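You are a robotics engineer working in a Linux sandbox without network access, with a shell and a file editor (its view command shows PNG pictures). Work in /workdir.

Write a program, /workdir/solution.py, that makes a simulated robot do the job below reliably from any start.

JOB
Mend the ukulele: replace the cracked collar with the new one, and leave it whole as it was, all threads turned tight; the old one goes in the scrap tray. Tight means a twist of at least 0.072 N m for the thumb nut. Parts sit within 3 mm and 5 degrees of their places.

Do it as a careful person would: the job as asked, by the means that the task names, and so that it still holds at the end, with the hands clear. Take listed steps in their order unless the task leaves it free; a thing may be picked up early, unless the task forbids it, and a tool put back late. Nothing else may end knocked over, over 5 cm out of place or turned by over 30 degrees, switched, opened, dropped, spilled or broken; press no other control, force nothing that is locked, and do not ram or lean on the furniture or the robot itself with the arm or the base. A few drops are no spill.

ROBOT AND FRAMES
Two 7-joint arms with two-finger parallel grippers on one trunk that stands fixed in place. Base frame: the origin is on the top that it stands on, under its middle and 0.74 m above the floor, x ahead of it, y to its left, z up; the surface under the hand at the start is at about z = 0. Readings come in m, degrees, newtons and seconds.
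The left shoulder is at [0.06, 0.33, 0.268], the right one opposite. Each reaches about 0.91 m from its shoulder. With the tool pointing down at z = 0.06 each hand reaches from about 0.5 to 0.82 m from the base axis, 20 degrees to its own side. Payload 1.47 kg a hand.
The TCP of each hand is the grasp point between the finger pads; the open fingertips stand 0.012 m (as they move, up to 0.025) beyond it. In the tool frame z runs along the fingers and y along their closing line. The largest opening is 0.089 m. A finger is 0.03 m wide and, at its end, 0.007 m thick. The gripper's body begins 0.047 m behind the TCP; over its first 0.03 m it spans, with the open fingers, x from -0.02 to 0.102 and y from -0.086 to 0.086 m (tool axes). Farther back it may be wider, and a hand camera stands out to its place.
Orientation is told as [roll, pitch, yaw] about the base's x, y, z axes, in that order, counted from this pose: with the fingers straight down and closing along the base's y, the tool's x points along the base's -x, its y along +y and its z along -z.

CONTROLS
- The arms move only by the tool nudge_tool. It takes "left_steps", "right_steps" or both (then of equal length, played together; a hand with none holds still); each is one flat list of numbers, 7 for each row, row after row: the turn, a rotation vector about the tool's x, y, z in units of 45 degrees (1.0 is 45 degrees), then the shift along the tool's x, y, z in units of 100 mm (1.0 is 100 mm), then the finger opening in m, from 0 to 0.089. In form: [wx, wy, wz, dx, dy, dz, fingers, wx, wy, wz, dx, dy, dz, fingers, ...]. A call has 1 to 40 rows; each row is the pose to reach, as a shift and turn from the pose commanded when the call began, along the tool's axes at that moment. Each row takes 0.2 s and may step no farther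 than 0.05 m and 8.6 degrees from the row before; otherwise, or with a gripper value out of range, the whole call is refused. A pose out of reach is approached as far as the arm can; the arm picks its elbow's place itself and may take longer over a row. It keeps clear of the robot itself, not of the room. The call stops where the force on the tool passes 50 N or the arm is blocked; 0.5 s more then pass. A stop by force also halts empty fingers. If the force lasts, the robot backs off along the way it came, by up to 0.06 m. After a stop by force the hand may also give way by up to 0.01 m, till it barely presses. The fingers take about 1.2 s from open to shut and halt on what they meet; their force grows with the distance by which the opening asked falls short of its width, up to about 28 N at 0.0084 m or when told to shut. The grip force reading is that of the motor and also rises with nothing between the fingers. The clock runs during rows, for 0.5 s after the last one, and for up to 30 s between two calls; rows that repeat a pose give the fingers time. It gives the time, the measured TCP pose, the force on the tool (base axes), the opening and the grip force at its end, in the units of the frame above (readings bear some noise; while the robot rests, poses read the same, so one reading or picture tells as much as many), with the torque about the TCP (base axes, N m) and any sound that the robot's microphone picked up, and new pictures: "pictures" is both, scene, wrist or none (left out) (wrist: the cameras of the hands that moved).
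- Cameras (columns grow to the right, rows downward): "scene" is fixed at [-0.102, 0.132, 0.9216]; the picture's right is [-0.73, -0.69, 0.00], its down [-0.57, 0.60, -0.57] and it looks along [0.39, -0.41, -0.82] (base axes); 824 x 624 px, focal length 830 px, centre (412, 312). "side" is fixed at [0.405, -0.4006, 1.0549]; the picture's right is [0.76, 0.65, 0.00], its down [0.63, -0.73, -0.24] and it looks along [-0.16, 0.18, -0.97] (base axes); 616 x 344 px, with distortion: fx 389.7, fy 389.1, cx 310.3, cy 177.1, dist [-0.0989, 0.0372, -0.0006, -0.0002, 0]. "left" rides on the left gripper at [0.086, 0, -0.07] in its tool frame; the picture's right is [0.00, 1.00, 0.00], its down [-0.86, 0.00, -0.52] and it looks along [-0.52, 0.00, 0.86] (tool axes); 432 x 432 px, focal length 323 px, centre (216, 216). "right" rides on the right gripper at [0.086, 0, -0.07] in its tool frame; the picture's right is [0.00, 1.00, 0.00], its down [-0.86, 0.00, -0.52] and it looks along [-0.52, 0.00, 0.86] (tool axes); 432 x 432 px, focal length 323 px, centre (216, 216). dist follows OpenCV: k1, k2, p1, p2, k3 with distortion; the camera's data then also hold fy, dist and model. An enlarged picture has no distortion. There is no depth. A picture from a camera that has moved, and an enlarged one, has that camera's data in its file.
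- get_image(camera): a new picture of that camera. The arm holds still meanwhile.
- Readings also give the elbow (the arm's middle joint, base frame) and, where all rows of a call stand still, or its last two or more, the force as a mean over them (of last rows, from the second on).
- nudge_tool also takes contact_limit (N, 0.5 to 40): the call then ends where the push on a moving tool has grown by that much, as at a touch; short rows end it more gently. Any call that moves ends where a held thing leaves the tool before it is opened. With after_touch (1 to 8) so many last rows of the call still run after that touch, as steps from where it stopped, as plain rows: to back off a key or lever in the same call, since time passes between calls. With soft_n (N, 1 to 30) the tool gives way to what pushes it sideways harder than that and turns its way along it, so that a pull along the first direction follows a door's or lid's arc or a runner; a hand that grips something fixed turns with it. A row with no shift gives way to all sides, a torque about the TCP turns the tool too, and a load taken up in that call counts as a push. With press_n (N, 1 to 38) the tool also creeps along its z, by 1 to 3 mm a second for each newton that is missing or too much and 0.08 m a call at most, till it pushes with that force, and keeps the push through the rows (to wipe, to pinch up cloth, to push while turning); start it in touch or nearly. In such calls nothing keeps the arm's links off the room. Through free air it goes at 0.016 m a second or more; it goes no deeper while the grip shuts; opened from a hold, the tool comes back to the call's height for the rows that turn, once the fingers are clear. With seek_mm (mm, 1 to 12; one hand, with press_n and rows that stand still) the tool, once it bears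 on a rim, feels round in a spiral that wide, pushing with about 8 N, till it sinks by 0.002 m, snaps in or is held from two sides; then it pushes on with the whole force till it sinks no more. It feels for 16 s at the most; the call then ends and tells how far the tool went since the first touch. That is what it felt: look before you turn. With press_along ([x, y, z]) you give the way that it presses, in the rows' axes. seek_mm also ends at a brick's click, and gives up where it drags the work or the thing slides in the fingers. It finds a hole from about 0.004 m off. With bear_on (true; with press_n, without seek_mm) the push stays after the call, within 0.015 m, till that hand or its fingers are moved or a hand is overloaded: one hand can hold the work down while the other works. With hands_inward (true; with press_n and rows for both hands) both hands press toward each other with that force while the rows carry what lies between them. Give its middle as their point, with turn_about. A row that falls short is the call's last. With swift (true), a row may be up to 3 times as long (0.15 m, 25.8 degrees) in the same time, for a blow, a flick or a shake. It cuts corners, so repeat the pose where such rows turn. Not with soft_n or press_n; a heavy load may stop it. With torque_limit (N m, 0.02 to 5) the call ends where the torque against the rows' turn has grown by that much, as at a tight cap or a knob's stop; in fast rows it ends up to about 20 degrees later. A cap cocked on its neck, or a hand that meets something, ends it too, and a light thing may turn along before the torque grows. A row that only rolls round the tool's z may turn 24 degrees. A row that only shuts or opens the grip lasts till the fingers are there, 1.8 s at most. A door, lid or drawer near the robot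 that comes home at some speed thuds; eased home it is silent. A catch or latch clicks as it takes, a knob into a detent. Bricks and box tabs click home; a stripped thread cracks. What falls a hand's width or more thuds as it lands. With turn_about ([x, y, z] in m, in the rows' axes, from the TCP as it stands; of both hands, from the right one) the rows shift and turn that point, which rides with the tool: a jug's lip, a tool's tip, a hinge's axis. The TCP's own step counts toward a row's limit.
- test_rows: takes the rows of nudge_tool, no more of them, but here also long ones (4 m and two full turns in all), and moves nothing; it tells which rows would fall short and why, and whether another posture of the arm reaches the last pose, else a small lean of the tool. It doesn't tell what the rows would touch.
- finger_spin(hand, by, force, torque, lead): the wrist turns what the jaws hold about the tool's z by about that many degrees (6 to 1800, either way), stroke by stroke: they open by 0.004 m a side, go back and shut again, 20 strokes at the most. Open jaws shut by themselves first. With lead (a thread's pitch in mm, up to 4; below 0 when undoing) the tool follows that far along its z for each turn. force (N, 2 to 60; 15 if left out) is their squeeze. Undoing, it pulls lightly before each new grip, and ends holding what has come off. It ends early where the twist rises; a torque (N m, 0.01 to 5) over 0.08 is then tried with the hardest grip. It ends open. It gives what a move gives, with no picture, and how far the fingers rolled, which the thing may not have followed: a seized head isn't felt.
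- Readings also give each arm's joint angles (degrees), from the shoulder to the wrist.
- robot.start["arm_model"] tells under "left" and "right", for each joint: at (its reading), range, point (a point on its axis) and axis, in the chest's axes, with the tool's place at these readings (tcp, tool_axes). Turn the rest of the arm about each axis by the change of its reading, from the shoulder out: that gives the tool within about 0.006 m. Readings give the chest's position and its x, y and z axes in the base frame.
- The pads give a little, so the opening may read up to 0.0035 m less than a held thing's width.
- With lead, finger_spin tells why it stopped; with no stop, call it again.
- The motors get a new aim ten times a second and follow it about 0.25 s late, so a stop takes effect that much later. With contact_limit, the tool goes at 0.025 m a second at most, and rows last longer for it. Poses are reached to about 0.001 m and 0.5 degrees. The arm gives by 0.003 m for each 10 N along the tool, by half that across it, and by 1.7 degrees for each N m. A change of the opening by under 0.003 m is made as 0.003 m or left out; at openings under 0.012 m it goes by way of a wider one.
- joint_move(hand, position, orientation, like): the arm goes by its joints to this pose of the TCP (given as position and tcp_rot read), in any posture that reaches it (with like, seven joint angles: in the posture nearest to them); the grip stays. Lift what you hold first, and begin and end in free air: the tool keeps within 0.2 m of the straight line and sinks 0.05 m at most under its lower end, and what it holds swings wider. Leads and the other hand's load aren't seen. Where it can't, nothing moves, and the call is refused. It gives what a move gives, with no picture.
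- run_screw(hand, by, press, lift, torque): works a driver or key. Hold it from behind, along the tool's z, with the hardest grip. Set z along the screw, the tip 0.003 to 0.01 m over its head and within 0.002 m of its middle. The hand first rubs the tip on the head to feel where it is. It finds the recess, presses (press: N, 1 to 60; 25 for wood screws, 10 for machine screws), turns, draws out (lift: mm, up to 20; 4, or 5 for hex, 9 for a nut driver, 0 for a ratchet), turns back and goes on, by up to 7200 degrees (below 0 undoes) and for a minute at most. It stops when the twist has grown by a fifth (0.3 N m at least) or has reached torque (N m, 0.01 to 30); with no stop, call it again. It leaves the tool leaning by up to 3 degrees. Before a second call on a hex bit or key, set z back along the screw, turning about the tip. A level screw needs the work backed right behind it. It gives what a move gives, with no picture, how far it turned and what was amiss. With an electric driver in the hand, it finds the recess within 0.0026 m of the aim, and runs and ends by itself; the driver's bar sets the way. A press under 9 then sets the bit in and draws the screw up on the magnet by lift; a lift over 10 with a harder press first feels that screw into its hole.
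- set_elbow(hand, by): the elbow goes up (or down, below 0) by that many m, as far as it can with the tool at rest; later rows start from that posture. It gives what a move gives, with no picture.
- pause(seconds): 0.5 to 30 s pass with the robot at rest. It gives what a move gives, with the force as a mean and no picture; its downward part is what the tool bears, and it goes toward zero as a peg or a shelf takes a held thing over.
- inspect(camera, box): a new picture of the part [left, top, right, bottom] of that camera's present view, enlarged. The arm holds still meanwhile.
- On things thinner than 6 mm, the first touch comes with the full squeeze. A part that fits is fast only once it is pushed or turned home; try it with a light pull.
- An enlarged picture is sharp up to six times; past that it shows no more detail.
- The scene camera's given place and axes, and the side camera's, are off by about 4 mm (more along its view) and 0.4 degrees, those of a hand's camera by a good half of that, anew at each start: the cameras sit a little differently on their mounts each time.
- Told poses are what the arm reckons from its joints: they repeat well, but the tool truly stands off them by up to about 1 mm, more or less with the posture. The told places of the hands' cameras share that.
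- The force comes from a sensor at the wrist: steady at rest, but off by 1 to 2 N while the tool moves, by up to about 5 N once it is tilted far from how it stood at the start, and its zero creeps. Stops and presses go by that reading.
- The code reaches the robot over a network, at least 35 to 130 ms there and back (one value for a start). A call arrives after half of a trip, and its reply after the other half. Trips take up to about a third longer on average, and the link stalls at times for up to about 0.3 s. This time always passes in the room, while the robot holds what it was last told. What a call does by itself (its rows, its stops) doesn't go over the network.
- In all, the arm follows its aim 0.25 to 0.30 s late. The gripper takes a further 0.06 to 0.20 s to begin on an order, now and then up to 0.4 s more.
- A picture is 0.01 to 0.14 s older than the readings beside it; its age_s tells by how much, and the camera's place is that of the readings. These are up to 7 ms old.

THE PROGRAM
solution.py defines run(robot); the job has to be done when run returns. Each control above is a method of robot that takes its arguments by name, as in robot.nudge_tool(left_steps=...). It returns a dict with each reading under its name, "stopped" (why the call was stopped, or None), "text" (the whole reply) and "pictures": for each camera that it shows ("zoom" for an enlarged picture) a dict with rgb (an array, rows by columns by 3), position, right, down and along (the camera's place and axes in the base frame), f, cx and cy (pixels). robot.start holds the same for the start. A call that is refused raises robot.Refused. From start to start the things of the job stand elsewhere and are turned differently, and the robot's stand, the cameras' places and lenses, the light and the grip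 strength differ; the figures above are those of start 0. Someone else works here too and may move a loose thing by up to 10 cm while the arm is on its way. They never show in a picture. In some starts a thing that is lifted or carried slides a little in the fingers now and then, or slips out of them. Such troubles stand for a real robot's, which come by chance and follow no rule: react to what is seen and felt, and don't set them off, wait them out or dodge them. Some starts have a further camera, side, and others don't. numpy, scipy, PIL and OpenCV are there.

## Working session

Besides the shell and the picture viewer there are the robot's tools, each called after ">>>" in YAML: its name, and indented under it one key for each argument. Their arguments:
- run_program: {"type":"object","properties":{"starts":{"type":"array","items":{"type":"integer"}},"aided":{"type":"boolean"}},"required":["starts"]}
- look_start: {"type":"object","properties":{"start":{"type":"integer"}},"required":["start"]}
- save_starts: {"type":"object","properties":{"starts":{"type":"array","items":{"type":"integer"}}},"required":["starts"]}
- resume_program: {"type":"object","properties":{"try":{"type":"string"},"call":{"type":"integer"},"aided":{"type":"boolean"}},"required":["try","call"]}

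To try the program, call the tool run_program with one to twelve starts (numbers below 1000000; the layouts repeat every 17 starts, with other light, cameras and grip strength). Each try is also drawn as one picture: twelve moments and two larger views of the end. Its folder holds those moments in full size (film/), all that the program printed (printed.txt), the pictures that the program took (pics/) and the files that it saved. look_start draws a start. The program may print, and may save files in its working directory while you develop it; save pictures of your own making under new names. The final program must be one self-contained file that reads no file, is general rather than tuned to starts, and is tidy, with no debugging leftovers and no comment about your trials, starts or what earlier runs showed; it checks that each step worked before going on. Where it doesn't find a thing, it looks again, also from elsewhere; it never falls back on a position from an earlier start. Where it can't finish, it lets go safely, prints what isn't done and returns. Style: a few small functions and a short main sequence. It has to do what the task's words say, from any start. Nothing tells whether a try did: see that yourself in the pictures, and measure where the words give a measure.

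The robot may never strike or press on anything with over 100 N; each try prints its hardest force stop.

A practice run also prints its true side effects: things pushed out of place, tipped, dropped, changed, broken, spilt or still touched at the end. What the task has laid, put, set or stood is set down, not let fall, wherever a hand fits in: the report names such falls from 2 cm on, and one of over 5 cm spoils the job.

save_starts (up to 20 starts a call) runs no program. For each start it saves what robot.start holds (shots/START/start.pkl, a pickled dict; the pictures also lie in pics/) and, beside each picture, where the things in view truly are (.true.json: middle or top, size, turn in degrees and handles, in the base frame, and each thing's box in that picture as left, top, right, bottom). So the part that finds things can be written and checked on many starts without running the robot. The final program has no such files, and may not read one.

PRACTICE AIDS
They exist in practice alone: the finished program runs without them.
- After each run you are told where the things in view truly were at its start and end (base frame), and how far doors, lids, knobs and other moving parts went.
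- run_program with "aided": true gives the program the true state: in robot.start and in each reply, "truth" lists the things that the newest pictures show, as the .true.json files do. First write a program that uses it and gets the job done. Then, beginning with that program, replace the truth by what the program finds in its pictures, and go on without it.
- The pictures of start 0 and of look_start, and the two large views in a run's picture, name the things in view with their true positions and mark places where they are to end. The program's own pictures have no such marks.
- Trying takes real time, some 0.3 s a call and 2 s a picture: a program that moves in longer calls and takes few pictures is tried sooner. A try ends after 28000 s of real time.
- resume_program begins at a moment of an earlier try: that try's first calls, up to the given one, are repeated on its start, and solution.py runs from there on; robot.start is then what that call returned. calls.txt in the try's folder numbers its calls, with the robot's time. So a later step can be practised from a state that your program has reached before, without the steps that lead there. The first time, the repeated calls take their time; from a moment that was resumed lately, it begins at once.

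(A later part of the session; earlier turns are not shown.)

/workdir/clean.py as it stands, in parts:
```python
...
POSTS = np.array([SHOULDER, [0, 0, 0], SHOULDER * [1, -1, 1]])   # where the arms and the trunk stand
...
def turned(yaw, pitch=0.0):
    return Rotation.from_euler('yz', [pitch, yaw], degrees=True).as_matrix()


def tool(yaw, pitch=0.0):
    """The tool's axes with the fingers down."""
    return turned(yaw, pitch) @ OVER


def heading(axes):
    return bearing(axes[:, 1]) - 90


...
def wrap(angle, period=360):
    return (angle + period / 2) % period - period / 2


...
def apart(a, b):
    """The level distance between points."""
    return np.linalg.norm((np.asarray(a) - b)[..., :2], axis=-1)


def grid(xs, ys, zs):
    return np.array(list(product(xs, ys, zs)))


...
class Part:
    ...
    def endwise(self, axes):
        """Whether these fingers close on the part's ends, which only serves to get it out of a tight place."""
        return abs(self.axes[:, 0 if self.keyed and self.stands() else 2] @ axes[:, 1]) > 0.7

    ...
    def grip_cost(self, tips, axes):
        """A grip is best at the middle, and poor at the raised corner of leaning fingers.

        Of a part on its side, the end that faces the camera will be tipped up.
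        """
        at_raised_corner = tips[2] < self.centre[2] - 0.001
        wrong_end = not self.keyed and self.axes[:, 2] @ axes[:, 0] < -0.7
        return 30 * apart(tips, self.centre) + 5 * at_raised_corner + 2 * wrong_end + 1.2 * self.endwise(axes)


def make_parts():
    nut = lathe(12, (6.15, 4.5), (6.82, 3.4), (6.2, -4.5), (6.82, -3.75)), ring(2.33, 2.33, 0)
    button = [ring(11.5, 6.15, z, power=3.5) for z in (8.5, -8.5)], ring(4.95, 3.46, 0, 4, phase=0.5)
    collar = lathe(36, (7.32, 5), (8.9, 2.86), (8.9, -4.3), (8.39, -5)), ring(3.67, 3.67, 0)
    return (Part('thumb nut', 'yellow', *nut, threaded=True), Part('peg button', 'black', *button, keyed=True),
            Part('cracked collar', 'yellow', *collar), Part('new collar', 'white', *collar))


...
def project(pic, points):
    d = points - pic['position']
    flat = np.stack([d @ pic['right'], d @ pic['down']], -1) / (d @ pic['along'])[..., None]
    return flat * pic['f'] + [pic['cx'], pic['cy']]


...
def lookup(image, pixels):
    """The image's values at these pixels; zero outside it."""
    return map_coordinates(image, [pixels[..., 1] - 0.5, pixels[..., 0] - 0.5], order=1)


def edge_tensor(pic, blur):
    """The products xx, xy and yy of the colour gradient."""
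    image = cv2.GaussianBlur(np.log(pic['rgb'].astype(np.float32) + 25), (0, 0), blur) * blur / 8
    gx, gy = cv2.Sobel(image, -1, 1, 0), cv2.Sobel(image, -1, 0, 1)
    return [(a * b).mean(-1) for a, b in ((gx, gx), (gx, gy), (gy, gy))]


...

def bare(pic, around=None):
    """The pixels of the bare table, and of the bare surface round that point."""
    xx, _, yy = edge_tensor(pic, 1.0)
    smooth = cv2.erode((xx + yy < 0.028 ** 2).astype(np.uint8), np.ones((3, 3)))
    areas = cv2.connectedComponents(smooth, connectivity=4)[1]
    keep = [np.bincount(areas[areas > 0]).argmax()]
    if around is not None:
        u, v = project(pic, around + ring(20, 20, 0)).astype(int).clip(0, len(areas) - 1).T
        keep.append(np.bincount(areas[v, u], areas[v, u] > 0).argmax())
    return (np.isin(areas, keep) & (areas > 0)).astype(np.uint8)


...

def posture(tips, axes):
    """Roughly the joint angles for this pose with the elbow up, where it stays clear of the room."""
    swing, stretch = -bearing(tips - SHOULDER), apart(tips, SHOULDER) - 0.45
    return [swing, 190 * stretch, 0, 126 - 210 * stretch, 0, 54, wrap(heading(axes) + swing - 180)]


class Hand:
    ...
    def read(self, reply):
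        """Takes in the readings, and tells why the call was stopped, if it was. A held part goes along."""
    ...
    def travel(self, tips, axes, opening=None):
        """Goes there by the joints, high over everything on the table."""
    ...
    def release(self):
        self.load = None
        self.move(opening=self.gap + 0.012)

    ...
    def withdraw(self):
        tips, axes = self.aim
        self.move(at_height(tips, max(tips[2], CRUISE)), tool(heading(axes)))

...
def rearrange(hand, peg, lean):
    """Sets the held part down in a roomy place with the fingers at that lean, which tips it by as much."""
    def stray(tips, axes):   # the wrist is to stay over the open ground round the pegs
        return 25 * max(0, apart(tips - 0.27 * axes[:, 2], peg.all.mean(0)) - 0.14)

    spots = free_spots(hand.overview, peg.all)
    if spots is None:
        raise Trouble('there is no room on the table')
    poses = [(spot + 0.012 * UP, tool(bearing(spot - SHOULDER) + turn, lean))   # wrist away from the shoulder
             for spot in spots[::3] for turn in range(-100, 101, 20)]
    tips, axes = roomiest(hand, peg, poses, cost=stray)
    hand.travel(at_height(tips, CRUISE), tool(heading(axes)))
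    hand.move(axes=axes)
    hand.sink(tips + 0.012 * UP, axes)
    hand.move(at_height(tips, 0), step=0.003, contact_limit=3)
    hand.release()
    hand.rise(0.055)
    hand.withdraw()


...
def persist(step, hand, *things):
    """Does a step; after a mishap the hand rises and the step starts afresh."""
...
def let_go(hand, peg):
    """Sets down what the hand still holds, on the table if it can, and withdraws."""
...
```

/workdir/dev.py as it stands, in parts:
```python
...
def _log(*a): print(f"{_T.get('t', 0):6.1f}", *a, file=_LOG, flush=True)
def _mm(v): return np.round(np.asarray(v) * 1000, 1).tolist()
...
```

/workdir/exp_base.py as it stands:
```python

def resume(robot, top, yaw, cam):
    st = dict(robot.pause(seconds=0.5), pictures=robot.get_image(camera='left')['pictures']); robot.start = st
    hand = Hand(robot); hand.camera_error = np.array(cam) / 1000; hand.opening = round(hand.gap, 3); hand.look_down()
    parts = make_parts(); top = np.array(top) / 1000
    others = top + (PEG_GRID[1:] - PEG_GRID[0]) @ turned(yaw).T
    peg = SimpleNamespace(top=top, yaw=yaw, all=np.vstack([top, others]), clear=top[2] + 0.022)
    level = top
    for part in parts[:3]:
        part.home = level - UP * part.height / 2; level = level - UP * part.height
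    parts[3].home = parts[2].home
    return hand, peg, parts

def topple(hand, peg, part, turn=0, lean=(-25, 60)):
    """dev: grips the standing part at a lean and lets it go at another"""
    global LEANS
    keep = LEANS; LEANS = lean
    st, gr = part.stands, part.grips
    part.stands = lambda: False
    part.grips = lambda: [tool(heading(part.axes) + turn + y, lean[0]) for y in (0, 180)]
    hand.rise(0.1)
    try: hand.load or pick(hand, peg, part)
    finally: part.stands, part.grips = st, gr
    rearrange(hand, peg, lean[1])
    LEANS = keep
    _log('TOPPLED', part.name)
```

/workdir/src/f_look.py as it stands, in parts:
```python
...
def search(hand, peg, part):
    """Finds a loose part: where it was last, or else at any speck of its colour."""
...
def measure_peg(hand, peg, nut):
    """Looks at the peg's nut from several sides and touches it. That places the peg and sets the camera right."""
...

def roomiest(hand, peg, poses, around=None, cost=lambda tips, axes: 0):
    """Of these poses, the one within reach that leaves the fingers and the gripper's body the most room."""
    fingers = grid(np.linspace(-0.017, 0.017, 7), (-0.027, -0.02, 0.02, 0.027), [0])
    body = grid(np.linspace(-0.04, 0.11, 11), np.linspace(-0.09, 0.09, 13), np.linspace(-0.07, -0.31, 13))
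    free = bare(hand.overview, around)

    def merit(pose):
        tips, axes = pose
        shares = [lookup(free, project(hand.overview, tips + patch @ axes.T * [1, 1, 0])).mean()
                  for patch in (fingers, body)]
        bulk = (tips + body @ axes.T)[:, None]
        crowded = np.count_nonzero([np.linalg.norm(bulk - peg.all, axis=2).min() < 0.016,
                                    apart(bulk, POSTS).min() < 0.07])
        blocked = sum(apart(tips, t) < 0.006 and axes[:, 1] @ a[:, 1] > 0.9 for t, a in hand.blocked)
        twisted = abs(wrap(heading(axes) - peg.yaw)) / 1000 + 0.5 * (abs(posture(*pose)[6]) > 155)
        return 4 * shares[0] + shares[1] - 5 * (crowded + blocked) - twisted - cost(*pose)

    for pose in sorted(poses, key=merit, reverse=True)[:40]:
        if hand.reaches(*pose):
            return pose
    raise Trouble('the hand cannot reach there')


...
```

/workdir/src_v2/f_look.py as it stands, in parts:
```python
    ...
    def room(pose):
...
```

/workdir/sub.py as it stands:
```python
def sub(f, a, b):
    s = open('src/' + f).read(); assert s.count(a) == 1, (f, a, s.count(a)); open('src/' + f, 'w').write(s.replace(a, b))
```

View /workdir/m_f5.png

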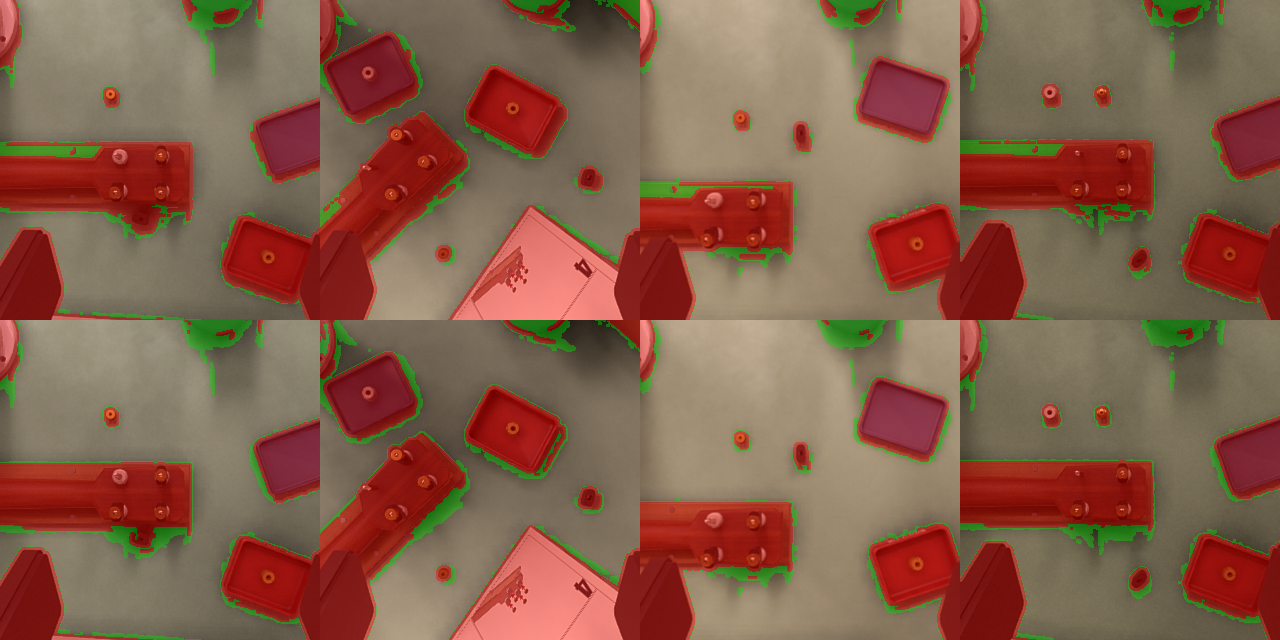

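```bash
cd /workdir && python3 - <<'E'
from sub import sub
sub('d_find.py', '''def bare(pic, around=None):
    """The pixels of the bare table, and of the bare surface round that point."""
    xx, _, yy = edge_tensor(pic, 1.0)
    smooth = cv2.erode((xx + yy < 0.028 ** 2).astype(np.uint8), np.ones((3, 3)))
''', '''def bare(pic, around=None, shadows=False):
    """The pixels of the bare table, with deep shadows on it if asked, and of the bare surface round that point."""
    xx, _, yy = edge_tensor(pic, 1.0)
    off_colour = np.ptp(cv2.GaussianBlur(np.log((pic['rgb'] + np.float32(4)) / pic['table']), (0, 0), 1), axis=2)
    steepest = np.where(shadows & (off_colour < 0.2), 0.07, 0.028)
    smooth = cv2.erode((xx + yy < steepest ** 2).astype(np.uint8), np.ones((3, 3)))
''')
s=open('src/f_look.py').read()
a=s.index('def roomiest('); b=s.index('    for pose in sorted(poses')
s=s[:a]+'''def crowding(peg, tips, axes):
    """How many of two things the gripper's body would come too near: the pegs and the robot's posts."""
    bulk = (tips + BODY @ axes.T)[:, None]
    return np.count_nonzero([np.linalg.norm(bulk - peg.all, axis=2).min() < 0.016, apart(bulk, POSTS).min() < 0.07])


def roomiest(hand, peg, poses, around=None, cost=lambda tips, axes: 0):
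    """Of these poses, the one within reach that leaves the fingers and the gripper's body the most room."""
    needs = (FINGERS, bare(hand.overview, around, shadows=True)), (BODY, bare(hand.overview, around))

    def merit(pose):
        tips, axes = pose
        fingers, body = (lookup(free, project(hand.overview, tips + patch @ axes.T * [1, 1, 0])).mean()
                         for patch, free in needs)
        blocked = sum(apart(tips, t) < 0.006 and axes[:, 1] @ a[:, 1] > 0.9 for t, a in hand.blocked)
        alike = sum(apart(tips, t) < 0.025 and abs(axes[:, 1] @ a[:, 1]) > 0.9 for t, a in hand.blocked)
        twisted = abs(wrap(heading(axes) - peg.yaw)) / 1000 + 0.5 * (abs(posture(*pose)[6]) > 155)
        return 4 * fingers ** 2 + body - 5 * (crowding(peg, *pose) + blocked) - alike - twisted - cost(*pose)

'''+s[b:]
open('src/f_look.py','w').write(s)
sub('e_hand.py', '''def posture(tips, axes):''', '''FINGERS = grid(np.linspace(-0.017, 0.017, 7), (-0.027, -0.02, 0.02, 0.027), [0])   # tool axes, from the fingertips
BODY = grid(np.linspace(-0.04, 0.11, 11), np.linspace(-0.09, 0.09, 13), np.linspace(-0.07, -0.31, 13))


def posture(tips, axes):''')
sub('b_parts.py', "1.2 * self.endwise(axes)", "1.5 * self.endwise(axes)")
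sub('g_steps.py', '''    def stray(tips, axes):   # the wrist is to stay over the open ground round the pegs
        return 25 * max(0, apart(tips - 0.27 * axes[:, 2], peg.all.mean(0)) - 0.14)
''', '''    def cost(tips, axes):   # the wrist is to stay over the open ground round the pegs, and the next grip needs room
        stray = max(0, apart(tips - 0.27 * axes[:, 2], peg.all.mean(0)) - 0.14)
        return 25 * stray + (0 if lean else 5 * min(crowding(peg, tips, turned(turn) @ axes) for turn in (-90, 90)))
''')
sub('g_steps.py', "cost=stray)", "cost=cost)")
E
./build.sh; awk 'length>120' clean.py; cat > ex31.py <<'E'

def _run0(robot):
    hand, peg, (nut, button, old, new) = resume(robot, [244, -121, 77.5], 0, [0, 0, 0])
    hand.opening = 0.035; hand.withdraw()
    other = SimpleNamespace(top=peg.all[1].copy(), yaw=0)
    measure_peg(hand, other, make_parts()[0])
    button.centre = np.array([0.32, -0.1, 0.14]); nut.centre, nut.seen = np.array([0.159, -0.141, 0.0045]), True
    def report(part, what):
        tr = robot.get_image(camera='left')['truth']
        _log('CASE', what, [(t['name'], _mm(t['centre'])) for t in tr if t['name'] == part.name and t['centre'][2] < 0.058])
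    def recover(part):
        t0 = _T['t']
        try: persist(lay_aside, hand, peg, part); _log('RESULT ok', round(_T['t'] - t0))
        except Trouble as e: _log('RESULT FAILED', e); return False
        return True
    recover(button)
    for part, x, y, z, yaw in DROPS:
        part = dict(n=nut, b=button)[part]
        persist(take, hand, peg, part)
        hand.travel(np.array([x, y, z]) / 1000, tool(yaw)); hand.release(); part.seen = False
        robot.pause(seconds=2); hand.withdraw(); report(part, (part.name, x, y, z, yaw))
        if not recover(part): break
    let_go(hand, peg)
E
cat > mk31.sh <<'E'
cat clean.py dev.py exp_base.py ex31.py > solution.py; echo "DROPS = $1" >> solution.py
cat >> solution.py <<'F'
def print(*a): pass
F
python3 -m py_compile solution.py && echo ok
E
cat > see31.sh <<'E'
grep "CASE\|RESULT\|TROUBLE in lay_aside\|rearrange$\|Traceback\|Error" $1/log.txt | sed 's/TROUBLE in lay_aside//; s/#[0-9]* //' | cut -c1-130
E
bash mk31.sh "[('b',316,-100,135,90),('b',314,-90,135,90),('b',214,-95,135,90),('n',313,-100,135,0),('b',300,-96,135,70),('n',298,-96,135,0)]"
```

```text
813 clean.py
ok
```

>>> resume_program:
  try: "055_start238298"
  call: 171
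  aided: true

```text
start 238298: the program crashed; ended at 419 s after 4 calls; force stops 0; side effects: none; picture: runs/057_start238298/film.png
truly, at the start (base frame, m): collar middle [0.215, 0.111, 0.009], turned -70.0 degrees; peg button middle [0.244, -0.121, 0.06], turned -90.0 degrees; collar middle [0.286, -0.121, 0.047], turned -90.0 degrees; peg button middle [0.286, -0.121, 0.06], turned -90.0 degrees; collar middle [0.244, -0.07, 0.047], turned -90.0 degrees; peg button middle [0.244, -0.07, 0.06], turned -90.0 degrees; collar middle [0.286, -0.07, 0.047], turned -90.0 degrees; peg button middle [0.286, -0.07, 0.06], turned -90.0 degrees; thumb nut middle [0.244, -0.121, 0.073], turned -90.0 degrees; thumb nut middle [0.286, -0.121, 0.073], turned -90.0 degrees; thumb nut middle [0.244, -0.07, 0.073], turned -90.0 degrees; thumb nut middle [0.286, -0.07, 0.073], turned -90.0 degrees; cracked collar middle [0.244, -0.121, 0.047], turned -90.0 degrees; koa scrap top [0.372, 0.068, 0.004], turned -110.0 degrees; leaflet middle [0.557, -0.123, 0.133], turned -93.0 degrees; scrap tray middle [0.372, 0.068, 0.01], turned -110.0 degrees
truly, at the end (base frame, m): collar middle [0.244, -0.121, 0.047], turned -84.0 degrees; peg button middle [0.324, -0.099, 0.009], turned -14.0 degrees; collar middle [0.286, -0.121, 0.047], turned -90.0 degrees; peg button middle [0.286, -0.121, 0.06], turned -90.0 degrees; collar middle [0.244, -0.07, 0.047], turned -90.0 degrees; peg button middle [0.244, -0.07, 0.06], turned -90.0 degrees; collar middle [0.286, -0.07, 0.047], turned -90.0 degrees; peg button middle [0.286, -0.07, 0.06], turned -90.0 degrees; thumb nut middle [0.159, -0.141, 0.005], turned 89.0 degrees; thumb nut middle [0.286, -0.121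, 0.073], turned -90.0 degrees; thumb nut middle [0.244, -0.07, 0.073], turned -90.0 degrees; thumb nut middle [0.286, -0.07, 0.073], turned -90.0 degrees; cracked collar middle [0.374, 0.068, 0.009], turned -93.0 degrees; koa scrap top [0.372, 0.068, 0.004], turned -110.0 degrees; scrap tray middle [0.372, 0.068, 0.01], turned -110.0 degrees; leaflet middle [0.557, -0.123, 0.133], turned -93.0 degrees
Traceback (most recent call last):
  File "solution.py", line 873, in run
    try: _run0(_Proxy(robot))
         ~~~~~^^^^^^^^^^^^^^^
  File "solution.py", line 914, in _run0
    hand.opening = 0.035; hand.withdraw()
                          ~~~~~~~~~~~~~^^
  File "solution.py", line 423, in withdraw
    self.move(at_height(tips, max(tips[2], CRUISE)), tool(heading(axes)))
    ~~~~~~~~~^^^^^^^^^^^^^^^^^^^^^^^^^^^^^^^^^^^^^^^^^^^^^^^^^^^^^^^^^^^^
  File "solution.py", line 385, in move
    return self.arrive(reply, tips, axes)
           ~~~~~~~~~~~^^^^^^^^^^^^^^^^^^^
  File "solution.py", line 882, in _arrive
    finally: _log('      err', _mm(self.tips - tips), np.round(Rotation.from_matrix(self.axes @ axes.T).as_rotvec(degrees=True), 1).tolist())
             ~~~~^^^^^^^^^^^^^^^^^^^^^^^^^^^^^^^^^^^^^^^^^^^^^^^^^^^^^^^^^^^^^^^^^^^^^^^^^^^^^^^^^^^^^^^^^^^^^^^^^^^^^^^^^^^^^^^^^^^^^^^^^^^^
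  File "solution.py", line 819, in _log
    def _log(*a): print(f"{_T.get('t', 0):6.1f}", *a, file=_LOG, flush=True)
                  ~~~~~^^^^^^^^^^^^^^^^^^^^^^^^^^^^^^^^^^^^^^^^^^^^^^^^^^^^^
TypeError: print() got an unexpected keyword argument 'file'

During handling of the above exception, another exception occurred:

Traceback (most recent call last):
  File "solution.py", line 874, in run
    except BaseException: _log(_tb.format_exc()); print(_tb.format_exc()[-600:])
                          ~~~~^^^^^^^^^^^^^^^^^^
  File "solution.py", line 819, in _log
    def _log(*a): print(f"{_T.get('t', 0):6.1f}", *a, file=_LOG, flush=True)
                  ~~~~~^^^^^^^^^^^^^^^^^^^^^^^^^^^^^^^^^^^^^^^^^^^^^^^^^^^^^
TypeError: print() got an unexpected keyword argument 'file'

During handling of the above exception, another exception occurred:

Traceback (most recent call last):
  File "solution.py", line 876, in run
    _log('END elbow', _T.get('elbow'), 'wall', _T.get('wall'))
    ~~~~^^^^^^^^^^^^^^^^^^^^^^^^^^^^^^^^^^^^^^^^^^^^^^^^^^^^^^
  File "solution.py", line 819, in _log
    def _log(*a): print(f"{_T.get('t', 0):6.1f}", *a, file=_LOG, flush=True)
                  ~~~~~^^^^^^^^^^^^^^^^^^^^^^^^^^^^^^^^^^^^^^^^^^^^^^^^^^^^^
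TypeError: print() got an unexpected keyword argument 'file'
```

```bash
cd /workdir; bash see31.sh $(ls -d runs/* | tail -1)
```

```text
(no output)
```

```bash
cd /workdir && cat > mk31.sh <<'E'
cat clean.py dev.py exp_base.py ex31.py > solution.py; echo "DROPS = $1" >> solution.py
python3 -m py_compile solution.py && echo ok
E
bash mk31.sh "[('b',316,-100,135,90),('b',314,-90,135,90),('b',214,-95,135,90),('n',313,-100,135,0),('b',300,-96,135,70),('n',298,-96,135,0)]"
```

```text
ok
```

>>> resume_program:
  try: "055_start238298"
  call: 171
  aided: true

```text
start 238298: the program ran to its end; ended at 772 s after 191 calls; force stops 0; side effects: none; picture: runs/058_start238298/film.png
truly, at the start (base frame, m): collar middle [0.215, 0.111, 0.009], turned -70.0 degrees; peg button middle [0.244, -0.121, 0.06], turned -90.0 degrees; collar middle [0.286, -0.121, 0.047], turned -90.0 degrees; peg button middle [0.286, -0.121, 0.06], turned -90.0 degrees; collar middle [0.244, -0.07, 0.047], turned -90.0 degrees; peg button middle [0.244, -0.07, 0.06], turned -90.0 degrees; collar middle [0.286, -0.07, 0.047], turned -90.0 degrees; peg button middle [0.286, -0.07, 0.06], turned -90.0 degrees; thumb nut middle [0.244, -0.121, 0.073], turned -90.0 degrees; thumb nut middle [0.286, -0.121, 0.073], turned -90.0 degrees; thumb nut middle [0.244, -0.07, 0.073], turned -90.0 degrees; thumb nut middle [0.286, -0.07, 0.073], turned -90.0 degrees; cracked collar middle [0.244, -0.121, 0.047], turned -90.0 degrees; koa scrap top [0.372, 0.068, 0.004], turned -110.0 degrees; leaflet middle [0.557, -0.123, 0.133], turned -93.0 degrees; scrap tray middle [0.372, 0.068, 0.01], turned -110.0 degrees
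truly, at the end (base frame, m): collar middle [0.244, -0.121, 0.047], turned -84.0 degrees; peg button middle [0.332, -0.088, 0.009], turned 12.0 degrees; collar middle [0.286, -0.121, 0.047], turned -90.0 degrees; peg button middle [0.286, -0.121, 0.06], turned -90.0 degrees; collar middle [0.244, -0.07, 0.047], turned -90.0 degrees; peg button middle [0.244, -0.07, 0.06], turned -90.0 degrees; collar middle [0.286, -0.07, 0.047], turned -90.0 degrees; peg button middle [0.286, -0.07, 0.06], turned -90.0 degrees; thumb nut middle [0.159, -0.141, 0.005], turned 89.0 degrees; thumb nut middle [0.286, -0.121, 0.073], turned -90.0 degrees; thumb nut middle [0.244, -0.07, 0.073], turned -90.0 degrees; thumb nut middle [0.286, -0.07, 0.073], turned -90.0 degrees; cracked collar middle [0.374, 0.068, 0.009], turned -93.0 degrees; koa scrap top [0.372, 0.068, 0.004], turned -110.0 degrees; scrap tray middle [0.372, 0.068, 0.01], turned -110.0 degrees; leaflet middle [0.557, -0.123, 0.133], turned -93.0 degrees
un0
    hand.travel(np.array([x, y, z]) / 1000, tool(yaw)); hand.release(); part.seen = False
    ~~~~~~~~~~~^^^^^^^^^^^^^^^^^^^^^^^^^^^^^^^^^^^^^^^
  File "solution.py", line 403, in travel
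    self.arrive(reply, over, axes)
    ~~~~~~~~~~~^^^^^^^^^^^^^^^^^^^
  File "solution.py", line 881, in _arrive
    try: _arrive0(self, reply, tips, axes)
         ~~~~~~~~^^^^^^^^^^^^^^^^^^^^^^^^^
  File "solution.py", line 360, in arrive
    stopped = self.read(reply)
  File "solution.py", line 356, in read
    raise Trouble(f'the {lost.name} slipped out')
<run_path>.Trouble: the peg button slipped out
```

```bash
cd /workdir; bash see31.sh $(ls -d runs/* | tail -1)
```

```text
 490.3 rearrange
 564.6 RESULT ok 115
 608.9 CASE ('peg button', 316, -100, 135, 90) [('peg button', [318.0, -110.0, 9.0])]
 650.6 rearrange
 730.6 RESULT ok 122
 771.7 Traceback (most recent call last):
```

```bash
cd /workdir && python3 - <<'E'
s=open('ex31.py').read()
s=s.replace("""        hand.travel(np.array([x, y, z]) / 1000, tool(yaw)); hand.release(); part.seen = False
""","""        with suppress(Trouble): hand.travel(np.array([x, y, z]) / 1000, tool(yaw)); hand.release(); part.seen = False
""")
open('ex31.py','w').write(s)
E
bash mk31.sh "[('b',214,-95,135,90),('n',313,-100,135,0),('b',300,-96,135,70),('n',298,-96,135,0),('b',265,-40,135,0),('n',228,-96,135,0),('b',300,-180,135,90)]"
```

```text
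ok
```

>>> resume_program:
  try: "055_start238298"
  call: 171
  aided: true

```text
start 238298: the program ran to its end; ended at 1802 s after 780 calls; force stops 0; side effects: none; picture: runs/059_start238298/film.png
truly, at the start (base frame, m): collar middle [0.215, 0.111, 0.009], turned -70.0 degrees; peg button middle [0.244, -0.121, 0.06], turned -90.0 degrees; collar middle [0.286, -0.121, 0.047], turned -90.0 degrees; peg button middle [0.286, -0.121, 0.06], turned -90.0 degrees; collar middle [0.244, -0.07, 0.047], turned -90.0 degrees; peg button middle [0.244, -0.07, 0.06], turned -90.0 degrees; collar middle [0.286, -0.07, 0.047], turned -90.0 degrees; peg button middle [0.286, -0.07, 0.06], turned -90.0 degrees; thumb nut middle [0.244, -0.121, 0.073], turned -90.0 degrees; thumb nut middle [0.286, -0.121, 0.073], turned -90.0 degrees; thumb nut middle [0.244, -0.07, 0.073], turned -90.0 degrees; thumb nut middle [0.286, -0.07, 0.073], turned -90.0 degrees; cracked collar middle [0.244, -0.121, 0.047], turned -90.0 degrees; koa scrap top [0.372, 0.068, 0.004], turned -110.0 degrees; leaflet middle [0.557, -0.123, 0.133], turned -93.0 degrees; scrap tray middle [0.372, 0.068, 0.01], turned -110.0 degrees
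truly, at the end (base frame, m): collar middle [0.244, -0.121, 0.047], turned -84.0 degrees; peg button middle [0.39, -0.071, 0.009], turned -135.0 degrees; collar middle [0.286, -0.121, 0.047], turned -90.0 degrees; peg button middle [0.286, -0.121, 0.06], turned -90.0 degrees; collar middle [0.244, -0.07, 0.047], turned -90.0 degrees; peg button middle [0.244, -0.07, 0.06], turned -90.0 degrees; collar middle [0.286, -0.07, 0.047], turned -90.0 degrees; peg button middle [0.286, -0.07, 0.06], turned -90.0 degrees; thumb nut middle [0.293, -0.175, 0.014], turned -55.0 degrees; thumb nut middle [0.286, -0.121, 0.073], turned -90.0 degrees; thumb nut middle [0.244, -0.07, 0.073], turned -90.0 degrees; thumb nut middle [0.286, -0.07, 0.073], turned -90.0 degrees; cracked collar middle [0.373, 0.068, 0.009], turned -93.0 degrees; koa scrap top [0.372, 0.068, 0.004], turned -110.0 degrees; leaflet middle [0.557, -0.123, 0.133], turned -93.0 degrees; wax tin middle [0.305, -0.705, 0.017], turned -102.0 degrees
lay_aside: something is in the way of the fingers
lay_aside: the hand cannot get there
lay_aside: the thumb nut slipped out
lay_aside: the thumb nut slipped out
lay_aside: the hand cannot get there
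lay_aside: the thumb nut slipped out
lay_aside: the thumb nut slipped out
lay_aside: something is in the way of the fingers
lay_aside: something is in the way of the fingers
lay_aside: something is in the way of the fingers
lay_aside: something is in the way of the fingers
```

```bash
cd /workdir; bash see31.sh $(ls -d runs/* | tail -1)
```

```text
 493.2 rearrange
 570.9 RESULT ok 122
 613.4 CASE ('peg button', 214, -95, 135, 90) [('peg button', [214.0, -95.0, 9.0])]
 650.3 rearrange
 727.9 RESULT ok 114
 760.9 CASE ('thumb nut', 313, -100, 135, 0) [('thumb nut', [315.0, -99.0, 5.0])]
 804.4 RESULT ok 44
 839.1 rearrange
 906.4 CASE ('peg button', 300, -96, 135, 70) [('peg button', [376.0, -3.0, 9.0])]
 944.7  something is in the way of the fingers
1012.9 RESULT ok 106
1045.4 CASE ('thumb nut', 298, -96, 135, 0) [('thumb nut', [334.0, -96.0, 6.0])]
1081.9 rearrange
1137.5 rearrange
1140.4  the hand cannot get there
1147.8 rearrange
1153.0  the thumb nut slipped out
1177.2 rearrange
1191.8  the thumb nut slipped out
1231.1 rearrange
1276.7 rearrange
1279.8  the hand cannot get there
1288.5 rearrange
1340.5 rearrange
1383.2  the thumb nut slipped out
1420.4 rearrange
1520.4 rearrange
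1658.2 rearrange
1664.9  the thumb nut slipped out
1694.1  something is in the way of the fingers
1728.4  something is in the way of the fingers
1765.3  something is in the way of the fingers
1800.2  something is in the way of the fingers
1800.2 RESULT FAILED I give up
```

```bash
cd /workdir && r=runs/059_start238298; awk '$1>1045' $r/log.txt | python3 -c "
import sys,re
last=None
for l in sys.stdin:
    if ' sight ' in l and 'True' in l and 'held' not in l: last=re.sub(r'.*True ','   seen ',l.rstrip()); continue
    if 'roomiest' in l and last: print(last); last=None
    if re.search('  pose|rearrange\$|TROUBLE in lay| put ',l): print(re.sub(r' #\d+| \[[-\d., ]*\](?= -?\d+\$)','',l.rstrip())[:90])
    if 'contact_limit\': 3' in l: print('      down',re.search(r'}  (\[.*?\] \[.*?\])',l).group(1))
" | head -100
```

```text
1049.3    pose [150.0, -140.0, 0.0] 15
   seen [0.5, 0.89, 0.5] [334.6, -95.9, 6.6] yaw -180.0 tilt 90.0
1059.3    pose [334.6, -95.9, 6.6] -180
1081.9 rearrange
   seen [0.65, 0.85, 0.5] [335.6, -95.9, 6.6] yaw -180.4 tilt 90.0
1081.9    pose [170.0, -230.0, 12.0] 1
      down [190.3, -229.7, 27.2] [0.1, 51.8, 1.2]
   seen [0.73, 0.67, 0.85] [173.6, -229.9, 4.5] yaw -3.2 tilt 180.0
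1114.4    pose [173.6, -229.9, 4.5] -183
1137.5 rearrange
   seen [0.76, 0.49, 0.8] [174.6, -230.1, 4.5] yaw 10.2 tilt 0.0
1137.5    pose [140.0, -170.0, 12.0] -41
1140.4 TROUBLE in lay_aside the hand cannot get there
1147.8    pose [150.0, -140.0, 0.0] 15
1147.8 rearrange
1147.8    pose [150.0, -230.0, 12.0] -1
1153.0 TROUBLE in lay_aside the thumb nut slipped out
1157.7    pose [140.0, -170.0, 0.0] 0
   seen [0.93] [176.9, -115.9, 4.5] yaw 17.1 tilt 0.0
1163.0    pose [176.9, -115.9, 4.5] 17
1177.2 rearrange
   seen [0.87] [176.9, -116.6, 4.5] yaw 11.8 tilt 0.0
1177.2    pose [160.0, -230.0, 12.0] 0
      down [179.6, -230.4, 29.7] [0.1, 51.9, 0.2]
1191.8 TROUBLE in lay_aside the thumb nut slipped out
1197.7    pose [150.0, -140.0, 0.0] 15
   seen [0.43, 0.79, 0.51] [156.8, -230.6, 6.6] yaw -188.1 tilt 90.0
1208.6    pose [156.8, -230.6, 6.6] -188
1231.1 rearrange
   seen [0.56, 0.79, 0.44] [158.0, -231.1, 6.6] yaw -7.4 tilt 90.0
1231.1    pose [190.0, 0.0, 12.0] 32
      down [207.4, 10.6, 27.6] [-0.2, 51.9, 31.4]
   seen [0.93] [192.5, 2.2, 4.5] yaw 16.7 tilt 0.0
1258.5    pose [192.5, 2.2, 4.5] -103
1276.7 rearrange
   seen [0.88] [192.6, 1.4, 4.5] yaw 20.3 tilt 0.0
1276.7    pose [170.0, -240.0, 12.0] 1
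1279.8 TROUBLE in lay_aside the hand cannot get there
1288.5    pose [150.0, -140.0, 0.0] 15
1288.5 rearrange
1288.5    pose [170.0, 10.0, 12.0] 29
      down [187.7, 19.7, 27.5] [0.0, 51.9, 28.8]
   seen [0.5, 0.82, 0.56] [173.2, 12.0, 6.6] yaw 28.3 tilt 90.0
1318.3    pose [173.2, 12.0, 6.6] -152
1340.5 rearrange
   seen [0.55, 0.8, 0.5] [173.6, 11.8, 6.6] yaw 28.6 tilt 90.0
1340.5    pose [160.0, -210.0, 12.0] -20
      down [179.7, -216.2, 33.7] [0.4, 52.0, -19.0]
   seen [0.92] [164.8, -211.7, 4.5] yaw 20.1 tilt 0.0
1368.5    pose [164.8, -211.7, 4.5] -40
1383.2 TROUBLE in lay_aside the thumb nut slipped out
   seen [0.87] [165.2, -212.1, 4.5] yaw 7.4 tilt 0.0
1388.2    pose [150.0, -140.0, 0.0] -15
   seen [0.5, 0.84, 0.61] [176.5, -205.3, 6.6] yaw 50.9 tilt 90.0
1401.0    pose [176.5, -205.3, 6.6] -39
1420.4 rearrange
   seen [0.56, 0.86, 0.59] [176.3, -205.9, 6.6] yaw 51.0 tilt 90.0
1420.4    pose [150.0, -140.0, 12.0] -39
      down [150.2, -140.6, 31.2] [-0.1, 0.1, -39.0]
   seen [0.57, 0.85, 0.59] [149.5, -140.7, 6.6] yaw 51.4 tilt 90.0
1501.0    pose [149.5, -140.7, 6.6] -39
1520.4 rearrange
   seen [0.52, 0.89, 0.59] [149.1, -141.2, 6.6] yaw 51.2 tilt 90.0
1520.4    pose [370.0, -180.0, 12.0] -159
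      down [369.8, -180.1, 32.7] [0.1, 0.0, -159.0]
   seen [0.55, 0.88, 0.56] [370.1, -180.7, 6.6] yaw -250.2 tilt 90.0
1636.2    pose [370.1, -180.7, 6.6] -160
1658.2 rearrange
   seen [0.44, 0.86, 0.45] [370.2, -180.4, 6.6] yaw -249.0 tilt 90.0
1658.2    pose [140.0, -120.0, 12.0] -40
1664.9 TROUBLE in lay_aside the thumb nut slipped out
1671.1    pose [150.0, -140.0, 0.0] 15
   seen [0.39, 0.79, 0.47] [293.7, -177.5, 6.6] yaw -143.7 tilt 90.0
1680.3    pose [299.6, -185.5, 6.6] -234
1694.1 TROUBLE in lay_aside something is in the way of the fingers
   seen [0.4, 0.88, 0.39] [294.0, -175.4, 15.1] yaw 34.6 tilt 90.0
1701.1    pose [150.0, -140.0, 0.0] 15
   seen [0.43, 0.78, 0.42] [293.6, -177.6, 6.6] yaw 36.4 tilt 90.0
1711.3    pose [293.6, -177.6, 6.6] -144
1728.4 TROUBLE in lay_aside something is in the way of the fingers
   seen [0.72, 0.87, 0.71] [294.5, -174.0, 14.9] yaw -145.1 tilt 90.0
1737.0    pose [150.0, -140.0, 0.0] 15
   seen [0.37, 0.75, 0.41] [293.8, -177.6, 6.6] yaw 36.9 tilt 90.0
1747.4    pose [286.3, -183.2, 10.0] -143
1765.3 TROUBLE in lay_aside something is in the way of the fingers
   seen [0.74, 0.86, 0.74] [294.2, -174.4, 15.0] yaw -145.2 tilt 90.0
1773.9    pose [150.0, -140.0, 0.0] 15
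   seen [0.41, 0.74, 0.45] [293.8, -177.3, 6.6] yaw 36.1 tilt 90.0
1783.4    pose [299.7, -185.4, 6.6] -234
1800.2 TROUBLE in lay_aside something is in the way of the fingers
```

```bash
cd /workdir && ls && ls src runs | tail -40 && cat build.sh && wc -l src/*.py
```

```text
__pycache__
build.sh
chk.sh
clean.py
clean_old.py
dev.py
dims.py
dims2.py
ev10.py
ev11.py
ev12.py
ev7.py
ev8.py
ev9.py
evspeck.py
evspeck2.py
evspeck3.py
evspeck4.py
evspeck5.py
evspeck6.py
ex1.py
ex10.py
ex11.py
ex12.py
ex2.py
ex20.py
ex21.py
ex22.py
ex23.py
ex24.py
ex25.py
ex26.py
ex27.py
ex3.py
ex30.py
ex31.py
ex4.py
ex5.py
ex6.py
ex7.py
ex8.py
ex9.py
exp_base.py
fit0.py
lib0.py
m_206.png
m_86706.png
m_f2.png
m_f3.png
m_f4.png
m_f5.png
m_fail.png
margins.py
mk31.sh
mkset.py
mont.py
pics
rank206.py
rank_cache.pkl
runs
see31.sh
sheet.py
shots
show.py
sol_dev_keep.py
solution.py
solution_v4.py
solution_v5.py
speckset.pkl
src
src_v1
src_v2
src_v3
src_v4
src_v5
start0
sub.py
summ.py
t_arm.py
t_askew.py
t_col.py
t_find.py
t_fit.py
t_fit2.py
t_flip.py
t_lean.py
t_rank.py
t_spot.py
t_spot2.py
t_top.py
t_yaw.py
view
052_start75553
052_start86706
052_start98607
053_start221009
053_start331510
053_start442011
053_start510012
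053_start595013
053_start680014
053_start765015
053_start850016
054_start204
054_start205
054_start206
054_start208
054_start210
054_start212
055_start102019
055_start119063
055_start136085
055_start153120
055_start170157
055_start187193
055_start204229
055_start238298
055_start255326
055_start272373
056_start238298
057_start238298
058_start238298
059_start238298

src:
a_head.py
b_parts.py
c_fit.py
d_find.py
e_hand.py
f_look.py
g_steps.py
#!/bin/bash
cd /workdir; cat src/[a-z]_*.py > clean.py
if [ "$1" = clean ]; then cp clean.py solution.py; else cat clean.py dev.py > solution.py; fi
python3 -m py_compile solution.py && wc -l clean.py
   68 src/a_head.py
   71 src/b_parts.py
  100 src/c_fit.py
   80 src/d_find.py
  121 src/e_hand.py
  153 src/f_look.py
  220 src/g_steps.py
  813 total
```

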